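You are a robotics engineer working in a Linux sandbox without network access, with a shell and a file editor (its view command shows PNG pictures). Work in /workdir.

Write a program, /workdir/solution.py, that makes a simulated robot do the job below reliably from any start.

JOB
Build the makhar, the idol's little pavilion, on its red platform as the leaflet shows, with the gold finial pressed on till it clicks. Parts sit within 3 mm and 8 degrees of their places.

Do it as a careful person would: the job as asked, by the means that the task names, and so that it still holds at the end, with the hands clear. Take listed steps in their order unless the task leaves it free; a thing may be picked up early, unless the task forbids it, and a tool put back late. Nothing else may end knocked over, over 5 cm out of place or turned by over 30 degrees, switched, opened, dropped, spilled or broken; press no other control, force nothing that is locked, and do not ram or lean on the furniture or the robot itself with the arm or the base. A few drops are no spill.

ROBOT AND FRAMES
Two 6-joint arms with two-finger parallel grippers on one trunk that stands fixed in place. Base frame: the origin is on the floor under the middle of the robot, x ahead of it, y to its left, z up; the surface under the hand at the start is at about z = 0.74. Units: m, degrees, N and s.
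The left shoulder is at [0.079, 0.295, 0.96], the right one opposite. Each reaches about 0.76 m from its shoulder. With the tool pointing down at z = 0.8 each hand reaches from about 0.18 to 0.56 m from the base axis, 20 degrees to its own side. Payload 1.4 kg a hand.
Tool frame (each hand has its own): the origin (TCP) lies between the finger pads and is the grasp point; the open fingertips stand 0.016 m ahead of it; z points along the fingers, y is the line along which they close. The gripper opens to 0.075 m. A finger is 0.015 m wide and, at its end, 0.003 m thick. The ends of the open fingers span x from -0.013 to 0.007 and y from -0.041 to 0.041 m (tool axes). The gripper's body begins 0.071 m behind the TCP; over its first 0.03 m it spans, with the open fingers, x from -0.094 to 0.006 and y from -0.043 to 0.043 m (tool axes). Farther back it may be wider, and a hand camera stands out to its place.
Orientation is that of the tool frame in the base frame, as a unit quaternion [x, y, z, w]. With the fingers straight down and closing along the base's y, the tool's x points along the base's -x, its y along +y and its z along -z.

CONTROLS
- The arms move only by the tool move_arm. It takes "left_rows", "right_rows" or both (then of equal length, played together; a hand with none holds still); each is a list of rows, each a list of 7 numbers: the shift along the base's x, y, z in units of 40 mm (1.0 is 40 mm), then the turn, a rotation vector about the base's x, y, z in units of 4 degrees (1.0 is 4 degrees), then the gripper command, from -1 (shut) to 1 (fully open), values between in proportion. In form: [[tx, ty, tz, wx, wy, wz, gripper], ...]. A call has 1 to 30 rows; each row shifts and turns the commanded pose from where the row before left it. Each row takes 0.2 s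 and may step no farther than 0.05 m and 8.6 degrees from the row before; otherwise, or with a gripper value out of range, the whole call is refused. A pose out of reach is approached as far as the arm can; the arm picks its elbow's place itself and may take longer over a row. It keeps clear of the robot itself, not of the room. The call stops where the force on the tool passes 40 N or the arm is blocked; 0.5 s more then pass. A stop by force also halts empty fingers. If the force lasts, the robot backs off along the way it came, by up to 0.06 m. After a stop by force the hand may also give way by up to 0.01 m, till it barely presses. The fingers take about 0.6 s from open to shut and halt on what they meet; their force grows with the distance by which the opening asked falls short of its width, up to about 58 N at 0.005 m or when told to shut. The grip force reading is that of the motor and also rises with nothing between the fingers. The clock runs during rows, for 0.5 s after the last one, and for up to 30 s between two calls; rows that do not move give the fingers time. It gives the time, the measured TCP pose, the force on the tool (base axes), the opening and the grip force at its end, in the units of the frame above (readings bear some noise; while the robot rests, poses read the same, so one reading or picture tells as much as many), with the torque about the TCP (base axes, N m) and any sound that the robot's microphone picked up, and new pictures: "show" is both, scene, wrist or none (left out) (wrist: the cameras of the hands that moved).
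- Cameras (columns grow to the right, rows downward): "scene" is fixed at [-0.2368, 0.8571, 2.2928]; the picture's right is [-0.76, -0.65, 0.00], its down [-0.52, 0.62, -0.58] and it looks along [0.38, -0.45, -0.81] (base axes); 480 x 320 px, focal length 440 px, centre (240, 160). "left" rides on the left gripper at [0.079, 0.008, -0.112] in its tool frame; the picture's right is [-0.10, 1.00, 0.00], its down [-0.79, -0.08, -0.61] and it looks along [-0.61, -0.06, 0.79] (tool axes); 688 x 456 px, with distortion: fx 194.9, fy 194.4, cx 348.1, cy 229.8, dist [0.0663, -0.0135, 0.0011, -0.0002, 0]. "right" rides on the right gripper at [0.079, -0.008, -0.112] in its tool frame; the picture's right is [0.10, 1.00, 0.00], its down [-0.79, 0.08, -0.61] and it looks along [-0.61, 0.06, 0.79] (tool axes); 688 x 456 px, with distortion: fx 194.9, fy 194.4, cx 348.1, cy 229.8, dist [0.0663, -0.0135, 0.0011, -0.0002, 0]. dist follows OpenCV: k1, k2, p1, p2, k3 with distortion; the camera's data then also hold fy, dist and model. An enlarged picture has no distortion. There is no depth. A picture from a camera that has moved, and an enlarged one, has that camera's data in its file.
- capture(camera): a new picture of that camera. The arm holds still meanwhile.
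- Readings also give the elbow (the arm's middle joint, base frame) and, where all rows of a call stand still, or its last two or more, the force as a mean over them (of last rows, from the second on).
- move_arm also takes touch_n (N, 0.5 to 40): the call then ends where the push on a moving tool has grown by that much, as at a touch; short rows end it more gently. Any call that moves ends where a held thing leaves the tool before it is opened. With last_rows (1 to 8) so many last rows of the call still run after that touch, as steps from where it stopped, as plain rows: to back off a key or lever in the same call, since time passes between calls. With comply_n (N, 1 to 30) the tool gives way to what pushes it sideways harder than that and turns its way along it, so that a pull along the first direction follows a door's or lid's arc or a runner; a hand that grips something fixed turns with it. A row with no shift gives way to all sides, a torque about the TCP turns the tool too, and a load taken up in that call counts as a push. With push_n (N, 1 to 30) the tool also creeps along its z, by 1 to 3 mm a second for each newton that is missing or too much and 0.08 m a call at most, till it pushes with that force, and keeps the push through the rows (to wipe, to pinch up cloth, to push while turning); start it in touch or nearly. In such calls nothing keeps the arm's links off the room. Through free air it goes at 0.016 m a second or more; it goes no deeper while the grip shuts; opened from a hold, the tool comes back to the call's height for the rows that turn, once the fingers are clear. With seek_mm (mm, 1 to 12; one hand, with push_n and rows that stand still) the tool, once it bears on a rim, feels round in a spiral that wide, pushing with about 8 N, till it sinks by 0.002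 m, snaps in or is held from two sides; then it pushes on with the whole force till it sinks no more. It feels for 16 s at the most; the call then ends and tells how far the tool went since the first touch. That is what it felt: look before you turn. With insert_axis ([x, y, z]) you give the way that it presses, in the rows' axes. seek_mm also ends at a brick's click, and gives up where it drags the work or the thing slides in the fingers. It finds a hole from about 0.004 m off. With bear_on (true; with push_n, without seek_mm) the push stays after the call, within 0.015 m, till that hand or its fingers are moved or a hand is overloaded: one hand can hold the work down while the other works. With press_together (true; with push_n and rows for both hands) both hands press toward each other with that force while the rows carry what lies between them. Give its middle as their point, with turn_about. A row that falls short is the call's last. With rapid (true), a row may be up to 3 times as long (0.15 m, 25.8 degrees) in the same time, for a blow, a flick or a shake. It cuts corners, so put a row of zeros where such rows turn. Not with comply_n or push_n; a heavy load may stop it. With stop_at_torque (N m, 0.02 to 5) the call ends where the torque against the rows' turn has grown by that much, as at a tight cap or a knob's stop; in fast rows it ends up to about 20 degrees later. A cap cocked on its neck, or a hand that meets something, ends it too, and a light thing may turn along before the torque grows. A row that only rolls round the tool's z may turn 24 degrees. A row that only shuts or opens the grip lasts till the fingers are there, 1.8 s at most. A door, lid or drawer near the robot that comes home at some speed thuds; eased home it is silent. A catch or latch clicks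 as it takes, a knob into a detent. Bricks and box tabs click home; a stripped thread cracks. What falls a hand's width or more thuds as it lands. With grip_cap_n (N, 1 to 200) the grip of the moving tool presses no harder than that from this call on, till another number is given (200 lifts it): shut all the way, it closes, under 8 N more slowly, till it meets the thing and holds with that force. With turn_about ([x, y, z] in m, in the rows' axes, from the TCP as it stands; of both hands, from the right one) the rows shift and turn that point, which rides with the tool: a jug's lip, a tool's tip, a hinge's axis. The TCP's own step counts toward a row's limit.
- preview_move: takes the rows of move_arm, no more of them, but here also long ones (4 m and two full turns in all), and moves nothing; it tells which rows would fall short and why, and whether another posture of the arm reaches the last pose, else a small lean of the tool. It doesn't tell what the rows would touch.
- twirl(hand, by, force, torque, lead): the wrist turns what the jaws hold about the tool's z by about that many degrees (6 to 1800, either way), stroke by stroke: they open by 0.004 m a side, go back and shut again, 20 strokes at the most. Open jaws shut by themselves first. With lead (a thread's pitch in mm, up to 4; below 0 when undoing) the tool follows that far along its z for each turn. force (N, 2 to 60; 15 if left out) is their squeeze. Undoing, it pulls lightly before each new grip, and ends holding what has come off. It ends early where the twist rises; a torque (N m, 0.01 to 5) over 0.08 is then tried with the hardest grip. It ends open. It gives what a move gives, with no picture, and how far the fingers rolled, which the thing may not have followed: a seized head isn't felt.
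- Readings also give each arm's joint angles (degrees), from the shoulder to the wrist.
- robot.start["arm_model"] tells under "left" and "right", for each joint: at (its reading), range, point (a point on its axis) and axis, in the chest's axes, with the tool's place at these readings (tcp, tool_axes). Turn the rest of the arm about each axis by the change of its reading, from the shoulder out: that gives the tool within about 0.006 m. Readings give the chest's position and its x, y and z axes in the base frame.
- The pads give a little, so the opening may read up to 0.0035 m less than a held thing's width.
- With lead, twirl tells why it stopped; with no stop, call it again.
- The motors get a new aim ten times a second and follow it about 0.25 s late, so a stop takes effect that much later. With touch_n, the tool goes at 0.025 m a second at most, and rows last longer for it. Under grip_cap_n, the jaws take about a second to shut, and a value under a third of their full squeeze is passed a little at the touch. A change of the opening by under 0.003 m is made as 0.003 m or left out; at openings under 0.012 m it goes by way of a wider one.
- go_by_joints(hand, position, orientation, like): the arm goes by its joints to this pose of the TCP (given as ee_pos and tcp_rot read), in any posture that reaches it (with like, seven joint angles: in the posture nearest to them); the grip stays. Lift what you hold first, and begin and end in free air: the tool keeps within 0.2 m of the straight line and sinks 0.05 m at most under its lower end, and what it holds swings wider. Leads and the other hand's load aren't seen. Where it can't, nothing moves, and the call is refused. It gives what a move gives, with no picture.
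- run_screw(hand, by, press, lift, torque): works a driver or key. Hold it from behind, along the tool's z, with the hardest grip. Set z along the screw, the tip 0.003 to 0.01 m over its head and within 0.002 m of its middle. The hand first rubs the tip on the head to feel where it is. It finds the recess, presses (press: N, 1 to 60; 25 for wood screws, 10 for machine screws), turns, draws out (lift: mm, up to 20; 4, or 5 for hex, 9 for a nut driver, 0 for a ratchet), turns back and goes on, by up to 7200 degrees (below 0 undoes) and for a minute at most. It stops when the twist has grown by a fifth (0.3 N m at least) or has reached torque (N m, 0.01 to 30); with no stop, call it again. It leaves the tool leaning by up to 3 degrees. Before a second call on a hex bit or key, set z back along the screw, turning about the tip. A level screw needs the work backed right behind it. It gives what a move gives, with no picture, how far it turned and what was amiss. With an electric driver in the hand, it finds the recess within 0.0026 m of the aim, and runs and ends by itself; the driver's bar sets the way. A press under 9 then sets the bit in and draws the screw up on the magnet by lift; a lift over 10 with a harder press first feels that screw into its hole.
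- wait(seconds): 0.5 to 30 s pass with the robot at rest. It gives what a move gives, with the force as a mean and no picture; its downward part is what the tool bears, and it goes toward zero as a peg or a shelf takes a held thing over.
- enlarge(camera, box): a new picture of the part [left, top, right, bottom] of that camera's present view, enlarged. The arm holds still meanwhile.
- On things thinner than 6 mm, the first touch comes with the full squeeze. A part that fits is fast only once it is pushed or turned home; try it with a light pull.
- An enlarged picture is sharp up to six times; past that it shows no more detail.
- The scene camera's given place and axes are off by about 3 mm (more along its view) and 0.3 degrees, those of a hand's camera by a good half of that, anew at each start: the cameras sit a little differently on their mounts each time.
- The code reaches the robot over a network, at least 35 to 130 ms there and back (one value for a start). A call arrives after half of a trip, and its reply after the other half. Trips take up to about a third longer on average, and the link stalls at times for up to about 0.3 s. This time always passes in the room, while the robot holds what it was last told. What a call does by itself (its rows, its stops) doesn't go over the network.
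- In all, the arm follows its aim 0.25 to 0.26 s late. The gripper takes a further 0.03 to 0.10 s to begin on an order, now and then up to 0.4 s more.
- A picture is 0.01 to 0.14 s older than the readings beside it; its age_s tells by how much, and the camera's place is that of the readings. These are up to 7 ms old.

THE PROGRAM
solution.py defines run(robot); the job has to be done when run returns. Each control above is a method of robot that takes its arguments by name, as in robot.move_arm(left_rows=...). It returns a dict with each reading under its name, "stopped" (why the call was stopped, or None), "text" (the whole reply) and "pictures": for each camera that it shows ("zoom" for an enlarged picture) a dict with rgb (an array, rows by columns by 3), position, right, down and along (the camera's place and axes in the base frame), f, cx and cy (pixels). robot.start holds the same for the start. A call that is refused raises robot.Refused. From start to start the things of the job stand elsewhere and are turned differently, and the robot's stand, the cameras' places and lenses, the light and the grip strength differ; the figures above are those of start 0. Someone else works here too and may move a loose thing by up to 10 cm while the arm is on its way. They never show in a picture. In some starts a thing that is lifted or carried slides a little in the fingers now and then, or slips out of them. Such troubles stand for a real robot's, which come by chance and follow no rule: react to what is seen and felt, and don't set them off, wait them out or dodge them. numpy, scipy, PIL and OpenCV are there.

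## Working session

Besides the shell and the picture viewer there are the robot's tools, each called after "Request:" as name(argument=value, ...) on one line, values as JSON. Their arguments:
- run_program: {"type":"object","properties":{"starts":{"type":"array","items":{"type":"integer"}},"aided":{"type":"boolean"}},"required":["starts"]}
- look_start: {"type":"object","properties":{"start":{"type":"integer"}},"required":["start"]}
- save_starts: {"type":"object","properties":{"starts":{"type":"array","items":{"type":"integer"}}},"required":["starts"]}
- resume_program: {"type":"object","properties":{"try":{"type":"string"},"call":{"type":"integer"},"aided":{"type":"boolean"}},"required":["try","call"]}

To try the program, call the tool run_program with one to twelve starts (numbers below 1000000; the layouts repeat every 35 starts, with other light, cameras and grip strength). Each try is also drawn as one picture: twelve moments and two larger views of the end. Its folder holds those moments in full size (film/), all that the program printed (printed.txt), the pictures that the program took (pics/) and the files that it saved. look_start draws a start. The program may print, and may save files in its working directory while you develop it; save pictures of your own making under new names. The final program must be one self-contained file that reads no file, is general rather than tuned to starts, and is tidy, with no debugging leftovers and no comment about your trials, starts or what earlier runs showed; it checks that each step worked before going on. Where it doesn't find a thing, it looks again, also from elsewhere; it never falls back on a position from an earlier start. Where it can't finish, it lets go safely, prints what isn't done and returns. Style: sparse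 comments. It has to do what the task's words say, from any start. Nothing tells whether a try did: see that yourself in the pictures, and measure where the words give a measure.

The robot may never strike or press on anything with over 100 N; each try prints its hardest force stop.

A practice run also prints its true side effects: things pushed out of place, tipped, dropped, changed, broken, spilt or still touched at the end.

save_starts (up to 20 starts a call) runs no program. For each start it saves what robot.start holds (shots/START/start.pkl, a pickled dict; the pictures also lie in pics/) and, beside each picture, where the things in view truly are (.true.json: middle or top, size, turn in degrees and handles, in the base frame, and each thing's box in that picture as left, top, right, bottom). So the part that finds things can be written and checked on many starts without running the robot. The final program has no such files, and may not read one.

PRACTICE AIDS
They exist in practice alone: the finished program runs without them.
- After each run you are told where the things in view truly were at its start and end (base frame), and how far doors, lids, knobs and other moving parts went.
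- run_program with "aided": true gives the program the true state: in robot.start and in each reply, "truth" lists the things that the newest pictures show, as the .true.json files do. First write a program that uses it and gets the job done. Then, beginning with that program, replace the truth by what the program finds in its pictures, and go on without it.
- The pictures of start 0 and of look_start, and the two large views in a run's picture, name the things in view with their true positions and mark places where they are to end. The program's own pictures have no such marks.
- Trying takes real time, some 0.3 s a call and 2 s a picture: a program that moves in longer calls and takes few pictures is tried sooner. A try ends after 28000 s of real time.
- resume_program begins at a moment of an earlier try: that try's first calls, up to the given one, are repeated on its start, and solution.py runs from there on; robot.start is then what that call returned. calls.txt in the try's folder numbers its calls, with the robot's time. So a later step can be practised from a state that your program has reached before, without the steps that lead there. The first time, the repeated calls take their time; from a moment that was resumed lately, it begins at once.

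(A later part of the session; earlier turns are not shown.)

View /tmp/a.png

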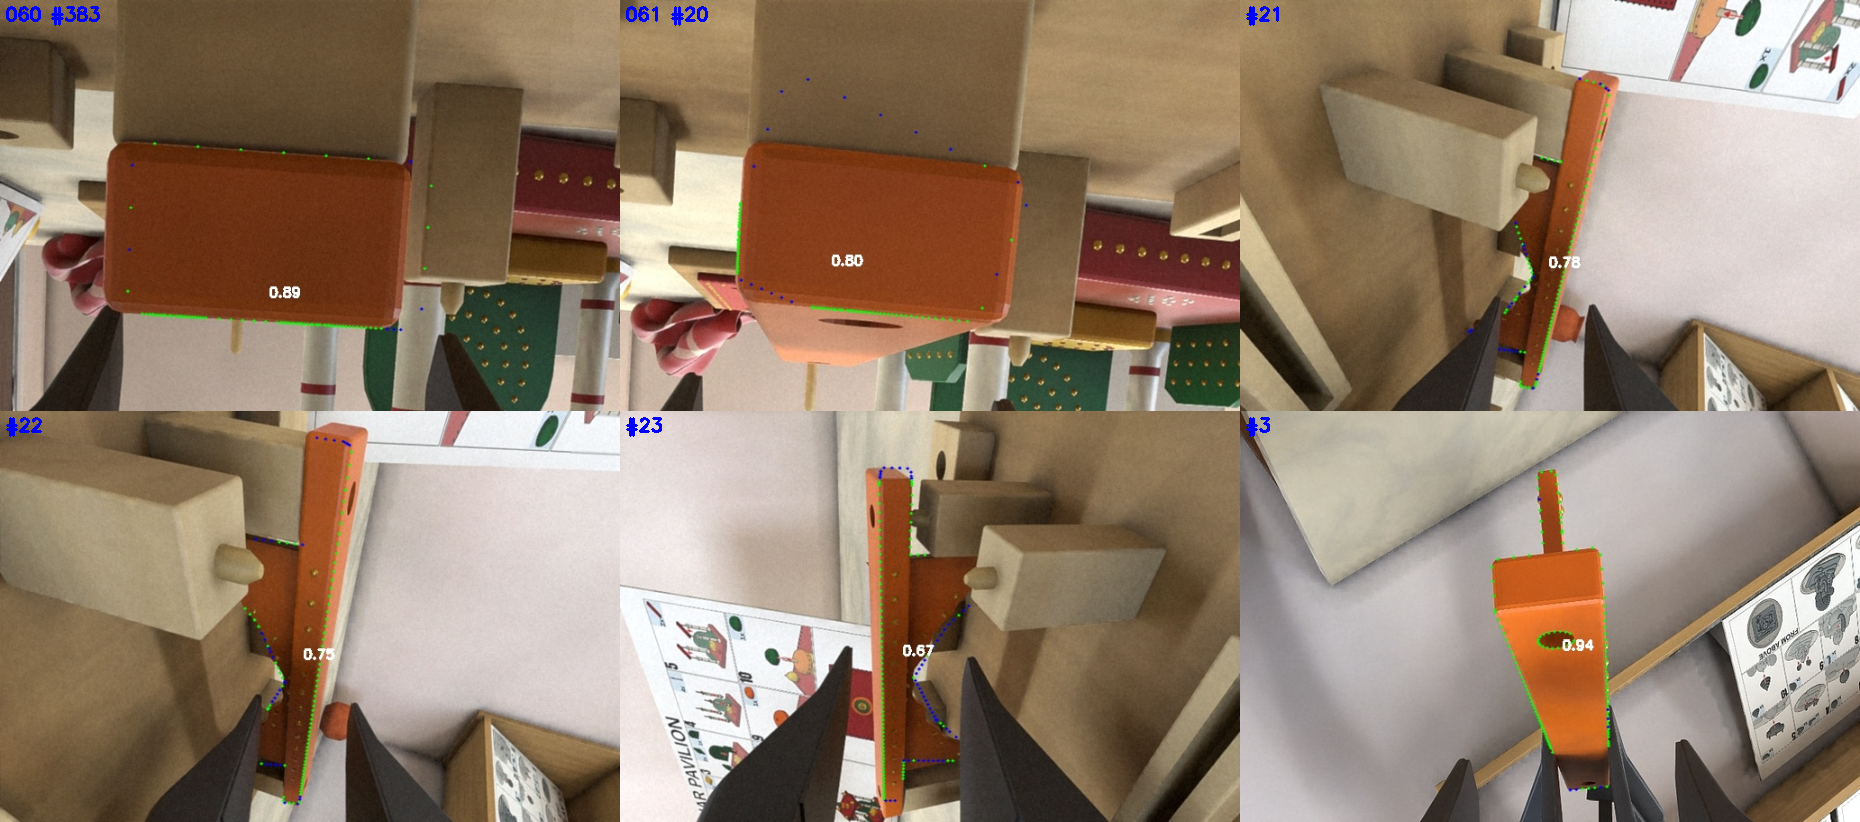

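```bash
cd /workdir && ls && wc -l src/*.py && grep -n "upsets" src/*.py
```

```text
exp
keep
pics
runs
shots
solution.py
src
start0
tools
   231 src/arms.py
   334 src/eyes.py
   521 src/job.py
   104 src/kin.py
   233 src/plans.py
   317 src/reach.py
   295 src/shapes.py
   251 src/sight.py
   313 src/world.py
  2599 total
src/world.py:42:    def upsets(self):
src/world.py:277:        for T, amount, doubt in [(body.T, 0.3, 0), (body.T, 2, 0.08), (body.T, 6, 0.13)] + [(T, 8, 0.18) for T in body.upsets()]:
```

```bash
cd /workdir && cat src/world.py
```

```text
from sight import *
from scipy.linalg import block_diag


def skew(p):
    return np.array([[0, -p[2], p[1]], [p[2], 0, -p[0]], [-p[1], p[0], 0]])


def about(point, R=np.eye(3)):
    """Takes a twist about `point`, in the axes R, to one about the room's origin."""
    return np.block([[R, skew(point) @ R], [np.zeros((3, 3)), R]])


def loose(shift, turn):
    """Variances of a twist from its spreads in mm and degrees."""
    return np.r_[np.broadcast_to(shift, 3) * MM, rad(np.broadcast_to(turn, 3))] ** 2


class Body:
    def __init__(self, shape, slots):
        self.shape, self.name, self.slots = shape, shape.name, slots
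        self.parent, self.local = None, np.eye(4)
        self.placed, self.hits, self.misses, self.views = False, 0, 0, []

    @property
    def T(self):
        return self.local if self.parent is None else self.parent.T @ self.local

    @property
    def centre(self):
        return apply(self.T, self.shape.centre)

    @property
    def doubtful(self):
        sure = self.placed or self.shape.paint == WOOD or isinstance(self.parent, Hand)
        return self.misses > (self.name in FIXTURES and self.hits > 2) and not sure

    def give(self, amount):
        """Variances of a twist that moves its outer parts by so many mm."""
        return loose(amount, min(deg(amount * MM / self.shape.radius), 10))

    def upsets(self):
        """Poses into which it may have tipped unseen. Seen edge-on, an arch also looks alike either way up."""
        if self.name == "pillar" and self.parent is None:
            foot = apply(self.T, self.shape.lo[2] * UP)
            return [moved(self.T, foot, np.r_[0.012 * UP, rad(tilt) * way]) for tilt in (10, 24, 40) for way in spokes(4 + tilt // 4)]
        if self.placed or self.shape.round or self.name in FIXTURES:
            return []
        poses = [moved(self.T, self.centre, np.r_[0, 0, 0, tilt * axis]) for axis in self.T[:3, :3].T for tilt in rad([-22, 22])]
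        return poses + [self.T @ pose(self.shape.hi[2] * UP) @ turn(X, 180)] * (self.name == "arch")

    def axes(self):
        return about(self.T[:3, 3], np.eye(3) if self.parent is None else self.parent.T[:3, :3])

    def twist(self, size):
        J = np.zeros((6, size)) if self.parent is None else self.parent.twist(size)
        J[:, self.slots] = self.axes()
        return J

    def nudge(self, d):
        self.local = moved(self.local, self.local[:3, 3], d)


class Hand:
    """An arm's readings and a linear model of how its true pose differs from them."""

    # wander, joint zeros, sag, play, the arm's mount, the tool's mount
    WANDER = loose(0.6, 0.12)
    SPREAD = np.r_[WANDER, rad([0.5, 0.8, 0.8, 2.5, 2, 2]) ** 2, rad([0.35] * 5) ** 2, rad([0.04] * 6) ** 2, loose([9, 5, 4], 0.5), loose(3, 1.0)]
    USUAL = np.r_[np.zeros(12), rad([0.35, 0.15, 0.6, 0.45, 0]), rad([-0.14, -0.04, 0, -0.02, -0.08, -0.03]), np.zeros(4), rad(-0.6), np.zeros(7)]

    def __init__(self, name, slots):
        self.name, self.slots, self.base = name, slots, BASE[name]
        self.error = self.USUAL
        self.q, self.play, self.width = None, np.zeros(6), 0.075
        self.load, self.held, self.mount, self.shunned = None, 0.0, None, []

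    @property
    def root(self):
        return self.base + self.error[23:26]

    @property
    def camera(self):
        return self.T @ self.mount

    def take(self, reply):
        self.read = pose(reply[self.name + "_ee_pos"], Rotation.from_quat(reply[self.name + "_tcp_rot"]).as_matrix())
        self.width = reply[self.name + "_width"]
        a = reply[self.name + "_joint angles"]
        way = -1 if self.name == "left" else 1
        q = rad([way * a[0], a[1], a[3], a[4], way * (90 - a[5]), way * a[6]])
        travel = np.zeros(6) if self.q is None else q - self.q
        self.q, self.play = q, np.clip(self.play + travel / rad(0.2), -1, 1)
        self.features = self.terms(q)
        self.nudge(0)
        return abs(travel).max()

    def levers(self, q):
        """The tool's twist for a turn of each joint, and how much weight each joint bears."""
        elbow, wrist, hub, p, R = frames(self.base, q)
        side = np.array([-np.sin(q[0]), np.cos(q[0]), 0])
        axes = np.array([UP, side, side, side, unit(np.cross(hub - wrist, side)), R[:, 2]])
        pivots = np.array([self.base, self.base + SHOULDER * np.cross(side, UP), elbow, wrist, hub, hub])
        palm = hub + 0.07 * R[:, 2] + 0.01 * R[:, 0]
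        weights = np.array([palm, (palm + wrist + elbow) / 3, (palm + wrist) / 2, palm, palm, palm])
        load = (np.cross(weights - pivots, -UP) * axes).sum(1) / [1, 0.3, 0.3, 0.15, 0.1, 0.05]
        return np.vstack([np.cross(axes, p - pivots).T, axes.T]), load

    def terms(self, q):
        (J, load), (p, R) = self.levers(q), frames(self.base, q)[3:]
        return np.hstack([np.eye(6), J, (J * load)[:, 1:], J * self.play, about(self.base - p), about(np.zeros(3), R)])

    def nudge(self, d):
        self.error = self.error + d
        self.T = moved(self.read, self.read[:3, 3], self.features @ self.error)

    def joints_for(self, T, least=11):
        """The joint readings at which the tool truly has the pose T, with the elbow bent by at least so many degrees."""
        q, read = self.q, T
        for base in (self.root, self.base, self.base, self.base):
            found = joints(base, read, stretch=True, least=least)
            q = np.clip(found, LOW, HIGH)
            read = read @ inv(moved(read, read[:3, 3], self.terms(found) @ self.error)) @ T
        return q

    def twist(self, size):
        J = np.zeros((6, size))
        J[:, self.slots] = about(self.T[:3, 3]) @ self.features
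        return J

    def pieces(self):
        return [(PALM, self.T)] + [(FINGERS[way], self.T @ pose([0, way * self.width / 2, 0])) for way in (-1, 1)]


class World:
    """A Kalman filter over the errors of both arms and the poses of all things."""

    def __init__(self):
        self.cov, self.bodies, self.spare = np.zeros((0, 0)), [], []
        self.hands = {name: Hand(name, self.grow(Hand.SPREAD)) for name in HANDS}

    def grow(self, variances):
        n = len(self.cov)
        self.cov = np.pad(self.cov, (0, len(variances)))
        slots = np.arange(n, len(self.cov))
        self.cov[slots, slots] = variances
        return slots

    def add(self, name, T, variances, parent=None):
        body = Body(SHAPES[name], self.spare.pop() if self.spare else self.grow(variances))
        self.bodies.append(body)
        self.put(body, T, variances, parent)
        return body

    def forget(self, body, heir=None):
        for other in self.bodies:
            if other.parent is body:
                other.parent = heir
        self.bodies.remove(body)
        self.spare.append(body.slots)

    def named(self, *names):
        return [b for b in self.bodies if b.name in names]

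    @property
    def shelf(self):
        """The board shows where in the room the robot stands. Until it is seen, the shelf counts as close beside the arm."""
        return SHELF, pose(max([b.T[1, 3] for b in self.named("board") if not b.doubtful], default=0.4) * Y)

    def things(self, *without):
        return [(b.shape, b.T) for b in self.bodies if b not in without] + [(TRUNK, np.eye(4)), self.shelf]

    def other(self, hand):
        return next(h for h in self.hands.values() if h is not hand)

    def put(self, body, T, variances, parent=None):
        body.parent, body.local = parent, T if parent is None else inv(parent.T) @ T
        self.cov[body.slots] = self.cov[:, body.slots] = 0
        self.cov[body.slots, body.slots] = variances

    def attach(self, body, parent):
        """Lets a body ride on another body, a hand or (None) the table from now on."""
        n, T = len(self.cov), body.T
        J = body.twist(n) - (0 if parent is None else parent.twist(n))
        body.parent, body.local = parent, T if parent is None else inv(parent.T) @ T
        change = np.eye(n)
        change[body.slots] = np.linalg.solve(body.axes(), J)
        self.cov = change @ self.cov @ change.T

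    def loosen(self, body, variances, frame=None):
        A = np.eye(6) if frame is None else np.linalg.solve(body.axes(), about(frame[:3, 3], frame[:3, :3]))
        self.cov[np.ix_(body.slots, body.slots)] += (A * variances) @ A.T

    def take(self, reply):
        for hand in self.hands.values():
            travel = hand.take(reply)
            keep = np.exp(-travel / rad(25)) * (0.97 if travel > rad(0.15) else 0.998)
            s = hand.slots[:6]
            self.cov[s] *= keep
            self.cov[:, s] *= keep
            self.cov[s, s] += (1 - keep ** 2) * Hand.WANDER
            hand.error[:6] *= keep
            hand.nudge(0)

    def relative(self, body, other, centre):
        n = len(self.cov)
        return about(-centre) @ (body.twist(n) - (0 if other is None else other.twist(n)))

    def spread(self, body, other=None, centre=None):
        H = self.relative(body, other, body.centre if centre is None else centre)
        return H @ self.cov @ H.T

    def measure(self, body, other, T, info, centre=None):
        """Takes in that `body` was found at T, as seen from `other` where that is believed to be."""
        seen = T if other is None else inv(other.T) @ T
        centre = body.centre if centre is None else centre
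        total = np.zeros(len(self.cov))
        for _ in range(3):
            H = self.relative(body, other, centre)
            gain = self.cov @ H.T @ np.linalg.solve(np.eye(6) + info @ H @ self.cov @ H.T, info)
            step = gain @ (difference(body.T, centre, seen if other is None else other.T @ seen) + H @ total) - total
            total += step
            for thing in self.bodies + list(self.hands.values()):
                thing.nudge(step[thing.slots])
            if abs(step).max() < 0.004:
                break
        self.cov -= gain @ H @ self.cov
        self.cov = (self.cov + self.cov.T) / 2

    def screens(self, hand, point, *without):
        """All that can hide something at `point` from a hand's camera."""
        things = self.things(*without, *[b for b in self.under(point) if b.name != "rack" and not any(w.parent for w in without)])
        for h in self.hands.values():
            things += h.pieces() + ([] if h is hand else [(STALK, h.T)])
        return things

    def sighted(self, body, hand, fit):
        """Takes in a fit. Its distance is only as good as the part's size is known."""
        ray = np.r_[body.centre - hand.camera[:3, 3], 0, 0, 0] * 0.1 * MM / body.shape.radius
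        noise = np.outer(ray, ray) + np.diag(body.give(1.2 if body.shape.paint == WOOD else 0.1) * [1, 1, 1, 4, 4, 4])
        info = np.linalg.solve(np.eye(6) + fit.info @ noise, fit.info)
        d = difference(body.T, body.centre, fit.T)
        for amount in (0.4, 0.8, 1.5, 3, 6, 12):
            if d @ np.linalg.solve(np.eye(6) + info @ self.spread(body, hand), info @ d) < 22:
                break
            self.shake(body, amount)
            self.cov[hand.slots[:6], hand.slots[:6]] += 0.4 * Hand.WANDER * (body.parent is not hand)
            fit.shaken = amount  # dev
        self.measure(body, hand, fit.T, info)
        body.hits, body.misses = body.hits + 1, 0

    def shake(self, body, amount):
        """Allows for a body having moved by about so many mm."""
        if isinstance(body.parent, Hand):
            self.loosen(body, body.give(amount) * [1, 0.02, 1, 0.05, 1, 0.05], body.parent.T)
        else:
            self.loosen(body, body.give(amount) * ([1, 1, 0, 0, 0, 1] if body.name in FIXTURES else 1), pose(body.centre))

    def clamp(self, body, hand, spot, axis):
        """Takes in that the fingers have centred a body at `spot` and lined up its `axis`."""
        self.shake(body, 1)
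        self.attach(body, hand)
        hand.load, hand.held, line = body, hand.width, hand.T[:3, 1]
        self.loosen(body, loose([0, 3, 0], [3, 0, 3]), pose(spot, hand.T[:3, :3]))
        if body.shape.round or body.name == "roof":
            axis = unit(np.cross(np.cross(body.T[:3, 2], line), body.T[:3, 2]))
        d = np.r_[(hand.T[:3, 3] - spot) @ line * line, np.cross(axis, line)]
        across = np.outer(line, line)
        info = block_diag(across / (0.25 * MM) ** 2, (np.eye(3) - across) / rad(3 if "dome" in body.name or body.name == "finial" else 0.6) ** 2)
        self.measure(body, hand, moved(body.T, spot, d), info, spot)

    def track(self, picture, hand, body):
        """Fits a body where it's believed to be; if that fails, farther round and tipped over."""
        picture.T, keep, best = hand.camera, np.eye(6), None
        keep[3:, 3:] -= np.outer(body.T[:3, 2], body.T[:3, 2]) * body.shape.round
        spread, screens = self.spread(body, hand), self.screens(hand, body.centre, body)
        for T, amount, doubt in [(body.T, 0.3, 0), (body.T, 2, 0.08), (body.T, 6, 0.13)] + [(T, 8, 0.18) for T in body.upsets()]:
            fit = picture.fit(body.shape, T, keep @ (spread + np.diag(body.give(amount))) @ keep, screens)
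            taken = any(norm(apply(fit.T, body.shape.centre) - b.centre) < 0.012 for b in self.named(body.name) if b is not body)
            fit.worth = fit.quality - doubt * (1 + (body.placed or body.name == "platform")) - 0.002 * fit.surprise - taken
            fit.guess = T
            best = fit if best is None or fit.worth > best.worth and fit.count > 0.7 * best.count else best
            if best.worth > 0.68 or best.count < 30:
                break
        if best.worth > 0.52 and not np.allclose(best.guess, body.T):
            self.put(body, best.guess, body.give(8), body.parent)
        if body.name == "platform" and body.hits < 6:
            turned = picture.fit(body.shape, best.T @ turn(UP, 180), spread + np.diag(body.give(0.3)), screens)
            if turned.quality > best.quality + 0.03:
                body.local, turned.worth, best = body.local @ turn(UP, 180), best.worth + turned.quality - best.quality, turned
        best.good = bool(best.worth > 0.52)
        if best.good:
            self.sighted(body, hand, best)
        return best

    def under(self, point):
        flat = [b for b in self.named("platform", "rack", "board", "roof") if b.T[2, 3] < max(TABLE + 0.03, point[2] * b.placed)]
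        return [b for b in flat if (abs(apply(inv(b.T), point)) < b.shape.solids[0].hi)[:2].all()]

    def ground(self, point, *without):
        return max([b.T[2, 3] + b.shape.solids[0].hi[2] for b in self.under(point) if b not in without] + [TABLE])

    def rest(self, body):
        """Takes in that a body lies still on its ground, if that agrees with what was seen."""
        if body.shape.round:
            body.local = body.local @ pose(yaw=np.arctan2(body.T[2, 1], body.T[2, 0]))
        middle, noise = apply(body.T, body.shape.middle), loose(0.5, 0.7)[2:5]
        spread = self.spread(body, None, middle)[2:5, 2:5] + np.diag(noise)
        for T in (T @ turn(UP, angle) for T in body.shape.rests for angle in (0, 180)):
            up = body.T[:3, :3] @ T[2, :3]
            d = np.r_[0, 0, self.ground(middle, body) + apply(T, body.shape.middle)[2] - middle[2], np.cross(up, UP)]
            if up[2] > 0 and d[2:5] @ np.linalg.solve(spread, d[2:5]) < 16:
                return self.measure(body, None, moved(body.T, middle, d), np.diag(np.r_[0, 0, 1 / noise, 0]), middle)
```

```bash
cd /workdir && cat src/job.py
```

```text
from plans import *


def drawn_back(T, distance=FAR):
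    return shifted(T, -distance * T[:3, 2])


def aligned(shape, T, like):
    """The pose T, turned by the symmetry that brings it nearest to `like`."""
    if shape.round:
        x = like[:3, 0] @ T[:3, :3]
        return T @ pose(yaw=np.arctan2(x[1], x[0]))
    turned = T @ symmetries(shape)
    return turned[(turned[:, :3, :3] * like[:3, :3]).sum((1, 2)).argmax()]


def offset(shape, T, wanted):
    """How far a pose is from the wanted one, in mm and degrees."""
    d = difference(wanted, wanted[:3, 3], aligned(shape, T, wanted))
    return np.array([norm(d[:3]) / MM, deg(norm(d[3:]))])


class Builder:
    def __init__(self, robot):
        self.world = World()
        self.arms = Arms(robot, self.world)
        self.eyes, self.planner = Eyes(self.arms), Planner(self.world)
        self.hands = list(self.world.hands.values())
        self.goals = [Goal(name, at, *rest) for name, places, *rest in STEPS for at in places]
        self.spots = []  # places of the platform for which the reach was checked

    @property
    def platform(self):
        for body in self.world.named("platform"):
            return body
        raise Trouble("the platform wasn't found")

    @property
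    def clicked(self):
        """Whether the catch was heard to take, and not to let go since."""
        return any(sound in self.arms.heard.split("pop")[-1] for sound in ("snap", "click"))

    def goals_for(self, name):
        return [goal for goal in self.goals if goal.name == name]

    def guides(self, goal):
        """The bodies that a part goes on to, and where it meets them in the platform's frame."""
        if goal.local[2, 3] < 0.1:
            return [(self.platform, np.zeros(3))]
        if goal.local[2, 3] > 0.22:
            return [(g.part, g.local[:3, 3]) for g in self.goals_for("roof")]
        return [(g.part, g.local[:3, 3]) for g in self.goals_for("pillar")
                if (abs(apply(inv(goal.local), g.local[:3, 3])) < SHAPES[goal.name].hi)[:2].all()]

    def seat(self, goal):
        """Where a part belongs, given how its pins really stand."""
        T, height = self.platform.T, goal.local[2, 3] + goal.depth
        lean = [apply(body.T, (height - foot[2]) * UP) - apply(T, [*foot[:2], height]) for body, foot in self.guides(goal)]
        return shifted(T @ goal.local, np.mean(lean, 0) * [1, 1, 0])

    def sits(self, part, goal):
        return not part.misses and (offset(part.shape, part.T, self.seat(goal)) < (3 + goal.proud / MM, 7)).all()

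    def pick(self, part, move):
        hand, arms, world = self.world.hands[move.hand], self.arms, self.world
        grasp, giver = inv(move.T) @ move.tool, part.parent if part.parent in self.hands else None

        def target():
            return aligned(part.shape, part.T, move.T) @ grasp

        note("PICK", part.name, hand.name, move.site.kind, move.tool[:3, 3], "lean %.0f" % deg(np.arccos(-move.tool[2, 2])), "grasp", grasp[:3, 3] / MM, grasp[:3, 2])  # dev
        hand.jaw = arms.roomy(hand, target(), part, move.opening)
        arms.go(hand, drawn_back(target(), max(FAR, arms.stand_off(hand, target(), part))), target())
        try:
            for k, distance in enumerate((0.018, 0, 0)):
                if k == 2 and arms.miss(hand, target()).max() < 0.004:
                    break
                if self.eyes.look(hand, part) is False and not giver:
                    raise Trouble(f"the {part.name} isn't where it was")
                if part.parent is None:
                    world.rest(part)
                if not giver and (offset(part.shape, part.T, move.T) > (9, 15)).any():
                    raise Trouble(f"the {part.name} has moved")
                if k == 1:
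                    arms.settle(hand, drawn_back(target(), 0.018), (2.5, 3), tries=2)
                arms.step(hand, drawn_back(target(), distance))
            if arms.miss(hand, target()).max() < 0.008:
                arms.settle(hand, target(), (1.3, 1.5), tries=3)
                arms.settle(hand, target(), (3, 3), tries=1)
            if arms.miss(hand, target()).max() > 0.004:
                raise Trouble(f"the fingers don't get round the {part.name}")
            arms.grip(hand, 0)
            note("WIDTH %.1f for %.1f" % (hand.width / MM, move.width / MM))  # dev
            if not -0.005 < hand.width - move.width < 0.003 or hand.width < 0.003:
                raise Trouble(f"the grip on the {part.name} failed")
        except Trouble:
            world.shake(part, 2)
            hand.drag = np.zeros(6)
            self.back_off(hand, part, move.opening)
            raise
        T = aligned(part.shape, part.T, move.T)
        world.clamp(part, hand, apply(T, move.contact), T[:3, :3] @ move.axis)
        if giver:
            giver.load = None
            self.back_off(giver, part, giver.width + 0.014)
        elif move.site.rise:
            arms.slide(hand, shifted(hand.T, move.site.rise * UP))
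        world.shake(part, 0.7)
        self.eyes.look(hand, part)
        note("HELD", offset(part.shape, part.local, inv(grasp)), "width %.1f" % (hand.width / MM))  # dev
        if gaps(carry(tool_balls(hand.width), hand.T), [(part.shape, part.T)], floor=0).min() > 0.003:
            self.let_go(hand)
            raise Trouble(f"the {part.name} stayed behind")

    def back_off(self, hand, part, opening):
        self.arms.grip(hand, self.arms.roomy(hand, hand.T, part, opening))
        self.arms.slide(hand, drawn_back(hand.T, self.arms.stand_off(hand, hand.T, part)))

    def let_go(self, hand, parent=None):
        self.arms.relax(hand)
        part, hand.load = hand.load, None
        self.world.attach(part, parent)
        self.world.loosen(part, loose(1.5, 3))
        self.back_off(hand, part, hand.width + 0.014)

    def lower(self, hand, tool_at, height, forces=(2.5,)):
        """Goes down from a height till the part bears. Returns how far that was above the pose `tool_at(0)`."""
        def above():
            return hand.T[2, 3] - tool_at(0)[2, 3]

        while height > 0:
            height = min(above(), height - 0.016 if height > 0.021 else 0.004 if height > 0.009 else -0.001)
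            self.arms.step(hand, tool_at(height), touching=True)
            for force in forces:
                if above() > max(height + 0.004 * (height > 0), 0.0006 * force - MM):
                    self.arms.bear(hand, tool_at(above() - MM), force, 0.5)
            if above() > height + 0.005:
                break
        return above()

    def put_down(self, hand, move):
        part = hand.load

        def tool_at(height):
            return shifted(aligned(part.shape, move.T, move.tool @ part.local), height * UP) @ inv(part.local)

        note("DOWN", part.name, hand.name, move.T[:3, 3], move.T[:3, 2])  # dev
        self.arms.go(hand, tool_at(move.site.rise), move.tool, drawn_back(move.tool))
        self.world.shake(part, 0.5)
        for body in (self.platform, part):
            self.eyes.look(hand, body)
        self.lower(hand, tool_at, move.site.rise)
        self.let_go(hand)
        self.eyes.look(hand, part)
        self.world.rest(part)

    def post_observer(self, hand, bodies, tools, unlike=()):
        """Brings the other hand's camera to where it can watch this hand work at some poses."""
        observer, now = self.world.other(hand), hand.T
        hand.T = tools[0]
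        swept = self.arms.balls(hand, np.array([*tools, now])) + [0, 0, 0, 0.009]
        T = self.eyes.viewpoint(observer, bodies, 30, [hand.camera[:3, 3], *unlike], keep_off=swept)[1]
        hand.T = now
        note("OBSERVER", None if T is None else T[:3, 3])  # dev
        self.eyes.visit(observer, T)

    def watch(self, hand, bodies):
        for watcher in (hand, self.world.other(hand)):
            for body in bodies:
                self.eyes.look(watcher, body)
        if self.platform.doubtful:
            raise Trouble("the platform isn't where it was")

    def insert(self, hand, goal, move):
        part, arms, world = hand.load, self.arms, self.world
        guides, tried = [body for body, _ in self.guides(goal)], []

        def tool_at(height):
            T = aligned(part.shape, self.seat(goal), move.tool @ part.local)
            return shifted(T, height * self.platform.T[:3, 2]) @ inv(part.local)

        note("INSERT", part.name, hand.name, goal.local[:3, 3], "lean %.0f" % deg(np.arccos(-move.tool[2, 2])), deg(joints(hand.root, move.tool)))  # dev
        tools = [tool_at(goal.depth + 0.005), tool_at(goal.depth + 0.04), tool_at(0), drawn_back(tool_at(0))]
        self.post_observer(hand, [part] + guides, tools)
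        if self.eyes.look(world.other(hand), self.platform) is False:
            raise Trouble("the platform isn't where it was")
        arms.go(hand, tool_at(goal.depth + 0.018))
        for attempt in range(6):
            if attempt % 2 == 0:
                self.post_observer(hand, [part] + guides, tools, tried)
                tried.append(world.other(hand).camera[:3, 3])
            world.shake(part, 0.5)
            self.watch(hand, guides + [part])
            stretched = hand.joints_for(tool_at(goal.depth + 0.004), 2)[2] < rad(20)
            if stretched or part.misses > 1 or norm(rotvec(tool_at(0)[:3, :3].T @ move.tool[:3, :3])) > rad(8):
                raise Trouble(f"the {part.name} has shifted in the fingers")
            try:
                if self.enter(hand, goal, guides, tool_at):
                    break
            except Trouble:
                arms.slide(hand, tool_at(goal.clear + 0.01), touching=True)
                raise
            arms.slide(hand, tool_at(goal.clear + 0.004), touching=True)
        else:
            raise Trouble(f"the {part.name} won't go in")
        note("SEATED", difference(hand.T, part.T[:3, 3], tool_at(0)) * np.repeat([-1000, -57.3], 3))  # dev
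        self.let_go(hand, self.platform)
        self.verify(hand, part, goal)

    def enter(self, hand, goal, guides, tool_at):
        """Lines the held part up over its place and lets it down. Returns whether it went all the way."""
        part, arms = hand.load, self.arms
        ends = [way * 0.85 * part.shape.hi[0] * (not part.shape.round and part.name != "seat") * X for way in (-1, 1)]

        def above():
            return part.T[2, 3] - self.seat(goal)[2, 3]

        def hover(height):
            arms.settle(hand, tool_at(height + 0.004), (goal.slack, 1.8), apply(part.local, ends))

        far = arms.miss(hand, tool_at(goal.depth + 0.004)).max() > 0.008
        if goal.clear > goal.depth:
            hover(goal.clear)
        hover(goal.depth)
        if far:
            self.watch(hand, guides[:2] + [part])
            hover(goal.depth)
        note("HOVER", difference(hand.T, part.T[:3, 3], tool_at(goal.depth)) * np.repeat([-1000, -57.3], 3), "sd", np.sqrt(np.diag(self.world.spread(part, guides[0], part.T[:3, 3])))[:3] / MM)  # dev
        if part.name == "finial":
            arms.heard = ""
        arms.step(hand, tool_at(goal.depth - 0.006), touching=True)
        for force in (1.5, 2, 2.5, 4) if len(guides) == 1 else (2, 2.5):
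            if above() > goal.depth - 0.0045:
                back = np.clip((self.seat(goal) - part.T)[:3, 3] * [0.5, 0.5, 0], -MM, MM)
                arms.step(hand, shifted(tool_at(above() - MM), back), touching=True)
            if above() > goal.depth - 0.0045:
                arms.bear(hand, tool_at(above() - MM), force, 0.6)
        note("ENTRY", difference(hand.T, part.T[:3, 3], tool_at(goal.depth)) * np.repeat([-1000, -57.3], 3))  # dev
        if above() < goal.depth - 0.0045:
            self.lower(hand, tool_at, above(), (2.5, 5))
        if above() >= 0.003 + goal.proud: note("BLOCKED %.1f of %.1f" % (above() / MM, goal.depth / MM))  # dev
        return above() < 0.003 + goal.proud

    def verify(self, hand, part, goal):
        """Checks that a part that was let go sits in its place, if need be from more sides."""
        goal.part, part.placed = None, False
        self.watch(hand, [self.platform, part])
        for _ in range(2):
            if not self.sits(part, goal):
                self.world.shake(part, 1.5)
                watcher = self.eyes.approach(part, 25)
                for body in dict.fromkeys([self.platform, *dict(self.guides(goal)), part]):
                    self.eyes.look(watcher, body)
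        note("PLACED", part.name, offset(part.shape, part.local, goal.local), difference(goal.local, goal.local[:3, 3], aligned(part.shape, part.local, goal.local)) * np.repeat([1000, 57.3], 3), part.misses)  # dev
        if not self.sits(part, goal) and not (goal.proud and self.clicked):
            raise Trouble(f"the {part.name} doesn't sit right")
        goal.part, part.placed = part, True

    def press(self, goal):
        """Takes a new hold of the finial and presses it down, harder and harder, till it clicks."""
        part, move = goal.part, self.planner.pressing(goal.part)
        if move is None or not self.sits(part, goal):
            self.world.shake(part, 2)
            return self.verify(self.eyes.approach(part, 25), part, goal)
        hand = self.world.hands[move.hand]

        def home():
            return aligned(part.shape, self.seat(goal), part.T) @ inv(part.local)

        hand.shunned.append(move.tool)
        self.pick(part, move)
        try:
            for force in range(6, 34, 3):
                self.arms.bear(hand, home(), force)
                if self.clicked or self.arms.miss(hand, home())[0] > 0.008:
                    break
            for force in (0.5 * force, 2):
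                self.arms.bear(hand, home(), force)
        finally:
            note("CLICK", self.clicked)  # dev
            self.let_go(hand, self.platform)
        self.verify(hand, part, goal)

    def straighten(self, goal):
        """Nudges a panel upright that leans in its slot."""
        panel, arms = goal.part, self.arms
        for attempt in range(5):
            self.eyes.confirm(self.eyes.approach(panel, 50), [self.platform, panel])
            sides = symmetries(panel.shape)
            leans = deg((self.seat(goal) @ sides)[:, :3, 1] @ panel.T[:3, 2])
            note("LEAN %.1f" % leans[0], "foot %.1f" % ((inv(self.seat(goal)) @ panel.T)[1, 3] / MM), panel.misses)  # dev
            if not self.sits(panel, goal):
                self.verify(self.hands[0], panel, goal)
                continue
            move = leans.max() > 1.2 + 0.25 * attempt and self.planner.nudging(panel, self.seat(goal) @ sides[leans.argmax()])
            if not move:
                return
            self.checkpoint("nudge")  # dev
            hand = self.world.hands[move.hand]

            def beside(distance):
                return self.seat(goal) @ sides[leans.argmax()] @ pose(distance * Y) @ inv(move.T) @ move.tool

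            hand.jaw = 0
            arms.go(hand, drawn_back(beside(0.02)), move.tool)
            self.watch(hand, [self.platform, panel])
            arms.slide(hand, beside(0.02))
            arms.settle(hand, beside(0.014), (2, 1.5), tries=3)
            for _ in range(3):
                if gaps(carry(tool_balls(0.0), hand.T), [(panel.shape, self.seat(goal))]).min() > 0.0017:
                    arms.step(hand, beside(0.0005), pace=0.0005)
            arms.step(hand, beside(0.02), touching=True, pace=0.004)
            arms.slide(hand, drawn_back(hand.T, arms.stand_off(hand, hand.T, panel)))

    def make_room(self):
        """Slides the platform a few centimetres, by its peg or the seat on it, if a part couldn't be reached otherwise."""
        platform, arms, seat = self.platform, self.arms, self.goals[0].part
        if self.spots and norm(platform.centre - self.spots[-1]) < 0.012:
            return
        self.spots.append(platform.centre)
        leg = self.planner.towing([goal for goal in self.goals if not goal.part], platform, seat or platform, self.spots[0])
        note("REHEARSE", [(g.name[:3], round(float(c), 1)) for g, c in self.planner.now.items() if c > 2], leg and (leg[1].T - leg[0].T)[:3, 3])  # dev
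        if leg is None:
            return
        hand, shift, handle = self.world.hands[leg[0].hand], (leg[1].T - leg[0].T)[:3, 3], seat or platform
        on_platform = inv(platform.T) @ handle.T
        self.spots.append(platform.centre + shift)
        arms.park(self.world.other(hand))
        self.goals[0].part, handle.placed = None, False
        try:
            self.pick(handle, leg[0])
            target = shifted(hand.T, shift)
            for force in range(2, 11):
                way = (target - hand.T)[:3, 3] * [1, 1, 0]
                if way @ unit(shift) > 0.002:
                    arms.bear(hand, shifted(target, -unit(way) * max(norm(way) - 0.045, 0)), force, way=unit(way))
        finally:
            if hand.load:
                with suppress(Trouble):
                    self.let_go(hand)
            T = handle.T @ inv(on_platform)
            self.world.put(platform, pose([*T[:2, 3], TABLE], yaw=np.arctan2(T[1, 0], T[0, 0])), loose([5, 5, 0.2], [0.1, 0.1, 4]))
        self.eyes.look(hand, platform)
        self.eyes.confirm(self.eyes.approach(platform), {platform, handle})

    def roll_clear(self, name):
        """Rolls parts that lie too close to an edge for a finger away from it, between the open fingertips."""
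        for part in [b for b in self.world.named(name) if b.parent is None and not b.misses]:
            move = self.planner.rolling(part)
            if move:
                hand = self.world.hands[move.hand]
                hand.jaw = move.opening
                hand.shunned.append(move.tool)
                note("ROLL", name, hand.name, self.planner.roomier(part) / MM, move.tool[:3, 3], move.tool[:3, 2], (move.T - part.T)[2, 3] / MM)  # dev
                self.arms.go(hand, drawn_back(move.tool), move.tool)
                before = part.centre
                if self.eyes.look(hand, part) and norm(part.centre - before) < 0.009:
                    self.arms.slide(hand, shifted(move.tool, part.centre - before))
                    self.arms.settle(hand, shifted(move.tool, part.centre - before), (2, 1.5), tries=3)
                    shift = self.planner.roomier(part)
                    self.arms.slide(hand, shifted(move.tool, part.centre - before + shift + 0.0035 * unit(shift)), touching=True)
                    self.world.put(part, shifted(part.T, shift), loose([4, 4, 1], [5, 5, 15]))
                    self.back_off(hand, part, move.opening)
                    self.eyes.inspect(part)

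    def checkpoint(self, *words):  # dev
        pass  # dev

    def advance(self, goal, patience):
        """Takes the next step towards filling a goal."""
        target = self.planner.target(goal, self.platform.T)
        hand = next((h for h in self.hands if h.load), None)
        if hand:
            part = hand.load
            move = self.planner.aside(hand) if part.misses > 1 else self.planner.from_hand(hand, target, patience)
        else:
            parts = [b for b in self.world.named(goal.name) if not b.placed and not b.misses]
            parts = [b for b in parts if self.platform in self.world.under(b.centre)] or parts
            for part in parts:
                if self.sits(part, goal):
                    self.world.attach(part, self.platform)
                    return self.verify(self.eyes.approach(part, 25), part, goal)
            plans = [(*self.planner.from_rest(part, target), part) for part in parts]
            _, move, part = min(plans, key=lambda plan: plan[0], default=(0, None, None))
            note("PLAN", goal.name, [round(float(p[0]), 1) for p in plans])  # dev
        if move is None:
            if not hand:
                self.roll_clear(goal.name)
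            raise Trouble(f"no {goal.name} can be brought to its place")
        try:
            if not hand:
                self.pick(part, move)
            elif move.site.kind == "air":
                self.arms.go(hand, move.site.giver[1])
                self.pick(part, move)
            elif move.site.kind == "table":
                self.put_down(hand, move)
            else:
                self.insert(hand, goal, move)
        except Trouble:
            self.world.hands[move.hand].shunned.append(move.tool)
            raise

    def recover(self, name):
        """Brings what is known up to date after a step has failed."""
        world = self.world
        for hand in filter(self.arms.slipped, self.hands):
            part, hand.held = hand.load, hand.width
            part.misses, part.views = 2, []
            if hand.width < 0.003:
                fall = apply(part.T, part.shape.corners)[:, 2].min() - world.ground(part.centre, part)
                places = [T for T in map(self.seat, self.goals_for(part.name)) if norm((T - part.T)[:2, 3]) < 0.015]
                world.put(part, places[0] if places else shifted(part.T, -fall * UP), loose(5, 5))
                part.hits, part.misses, hand.load = 0, 1, None
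        for hand in self.hands:
            hand.astray |= abs(hand.drag).max() > rad(1.5)
            if hand.load and hand.load.misses > 1:
                self.eyes.relocate(hand.load)
        for _ in range(2):
            for body in world.named("platform", name):
                if (body.misses or body.hits < 2) and not body.doubtful and not body.placed:
                    self.eyes.look(self.eyes.approach(body), body)
            self.eyes.take_stock("platform", name)

    def attempt(self, name, action, *arguments):
        try:
            action(*arguments)
        except Trouble as trouble:
            note("TROUBLE", trouble)  # dev
            self.recover(name)

    def fill(self, goal):
        if goal.part is None: self.checkpoint(goal.name)  # dev
        for hand in self.hands:
            hand.shunned = []
        for k in range(12):
            if k > 2 and goal.part is None and all(b.placed for b in self.world.named(goal.name)):
                raise Trouble(f"the {goal.name} wasn't found")
            self.planner.ease = 0.003 * ramp(k, 1, 7)
            if goal.part is None:
                self.attempt(goal.name, self.advance, goal, 0.4 * k)
            elif goal.proud and not self.clicked:
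                self.attempt(goal.name, self.press, goal)
            else:
                return
        raise Trouble(f"the {goal.name} " + ("didn't click" if goal.part else "couldn't be put in place"))

    def build(self):
        if not self.world.bodies: self.eyes.take_stock(*KIT)  # dev
        # final: self.eyes.take_stock(*KIT)
        order, racked = [step[0] for step in STEPS], [place[0] for place in RACK_PLACES]
        self.goals.sort(key=lambda g: (order.index(g.name), (self.platform.T @ g.local)[:2, 3] @ [-1, -0.3 if g.name in racked else 0.3]))
        if not self.goals[0].part: self.checkpoint("room")  # dev
        self.attempt("platform", self.make_room)
        self.attempt("finial", self.roll_clear, "finial")
        for name in order:
            if all(g.part for g in self.goals_for(name)) and name != "finial": continue  # dev
            self.attempt("platform", self.make_room)
            for goal in self.goals_for("seat") + self.goals_for(name):
                self.fill(goal)
            for panel in self.goals_for("back panel") * (name in ("back panel", "pillar", "beam", "finial")):
                self.attempt(panel.name, self.straighten, panel)
                self.fill(panel)
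        for goal in self.astray():
            if goal.name not in ("seat", "corner dome", "finial"):
                raise Trouble(f"the {goal.name} no longer sits right")
            self.recover(goal.name)
            self.fill(goal)
        self.fill(self.goals[-1])

    def astray(self):
        """Looks the finished pavilion over till each part was seen. Returns the goals whose parts are no longer in place."""
        unseen = self.goals
        for elevation in (30, 15, 40, 20, 30):
            if unseen:
                hand = self.eyes.approach(unseen[len(unseen) // 2].part, elevation, 0.27)
                self.eyes.look(hand, self.platform)
                seen = [goal for goal in unseen if self.eyes.look(hand, goal.part)]
                unseen = [goal for goal in unseen if goal not in seen or not self.sits(goal.part, goal)]
                note("FINAL", [(g.name, g.part.misses, offset(g.part.shape, g.part.T, self.seat(g))) for g in unseen])  # dev
        lost = [goal for goal in unseen if not self.sits(goal.part, goal)]
        for goal in lost:
            goal.part.placed, goal.part = False, None
        return lost

    def set_down(self, hand):
        """Lets the held part down just where it is."""
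        start = hand.T
        height = (carry(self.arms.on_tool(hand), start) @ [0, 0, 1, -1]).min() - TABLE
        with suppress(Trouble):
            self.lower(hand, lambda above: shifted(start, (above - height) * UP), height)
        self.let_go(hand)

    def leave(self):
        """Puts down what is still held and takes the hands away."""
        self.planner.ease = 0.003
        for last in (False, False, False, True):
            for hand in self.hands:
                hand.load = None if hand.width < 0.003 else hand.load
                with suppress(Trouble):
                    move = hand.load and not last and self.planner.aside(hand)
                    if move:
                        hand.shunned.append(move.tool)
                        self.put_down(hand, move)
                    elif hand.load:
                        self.eyes.visit(hand, self.arms.rest_pose(hand))
                        self.set_down(hand)
                    self.arms.park(hand)

    def run(self):
        try:
            self.build()
            print("Finished: every part is in its place and the finial clicked.")
        except Exception as trouble:
            print(f"Not finished: {trouble}. Not in place: {[goal.name for goal in self.goals if not goal.part]}")
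            import traceback; note("GAVE UP" if isinstance(trouble, Trouble) else "CRASH " + traceback.format_exc())  # dev
        self.leave()


def run(robot):
    Builder(robot).run()
```

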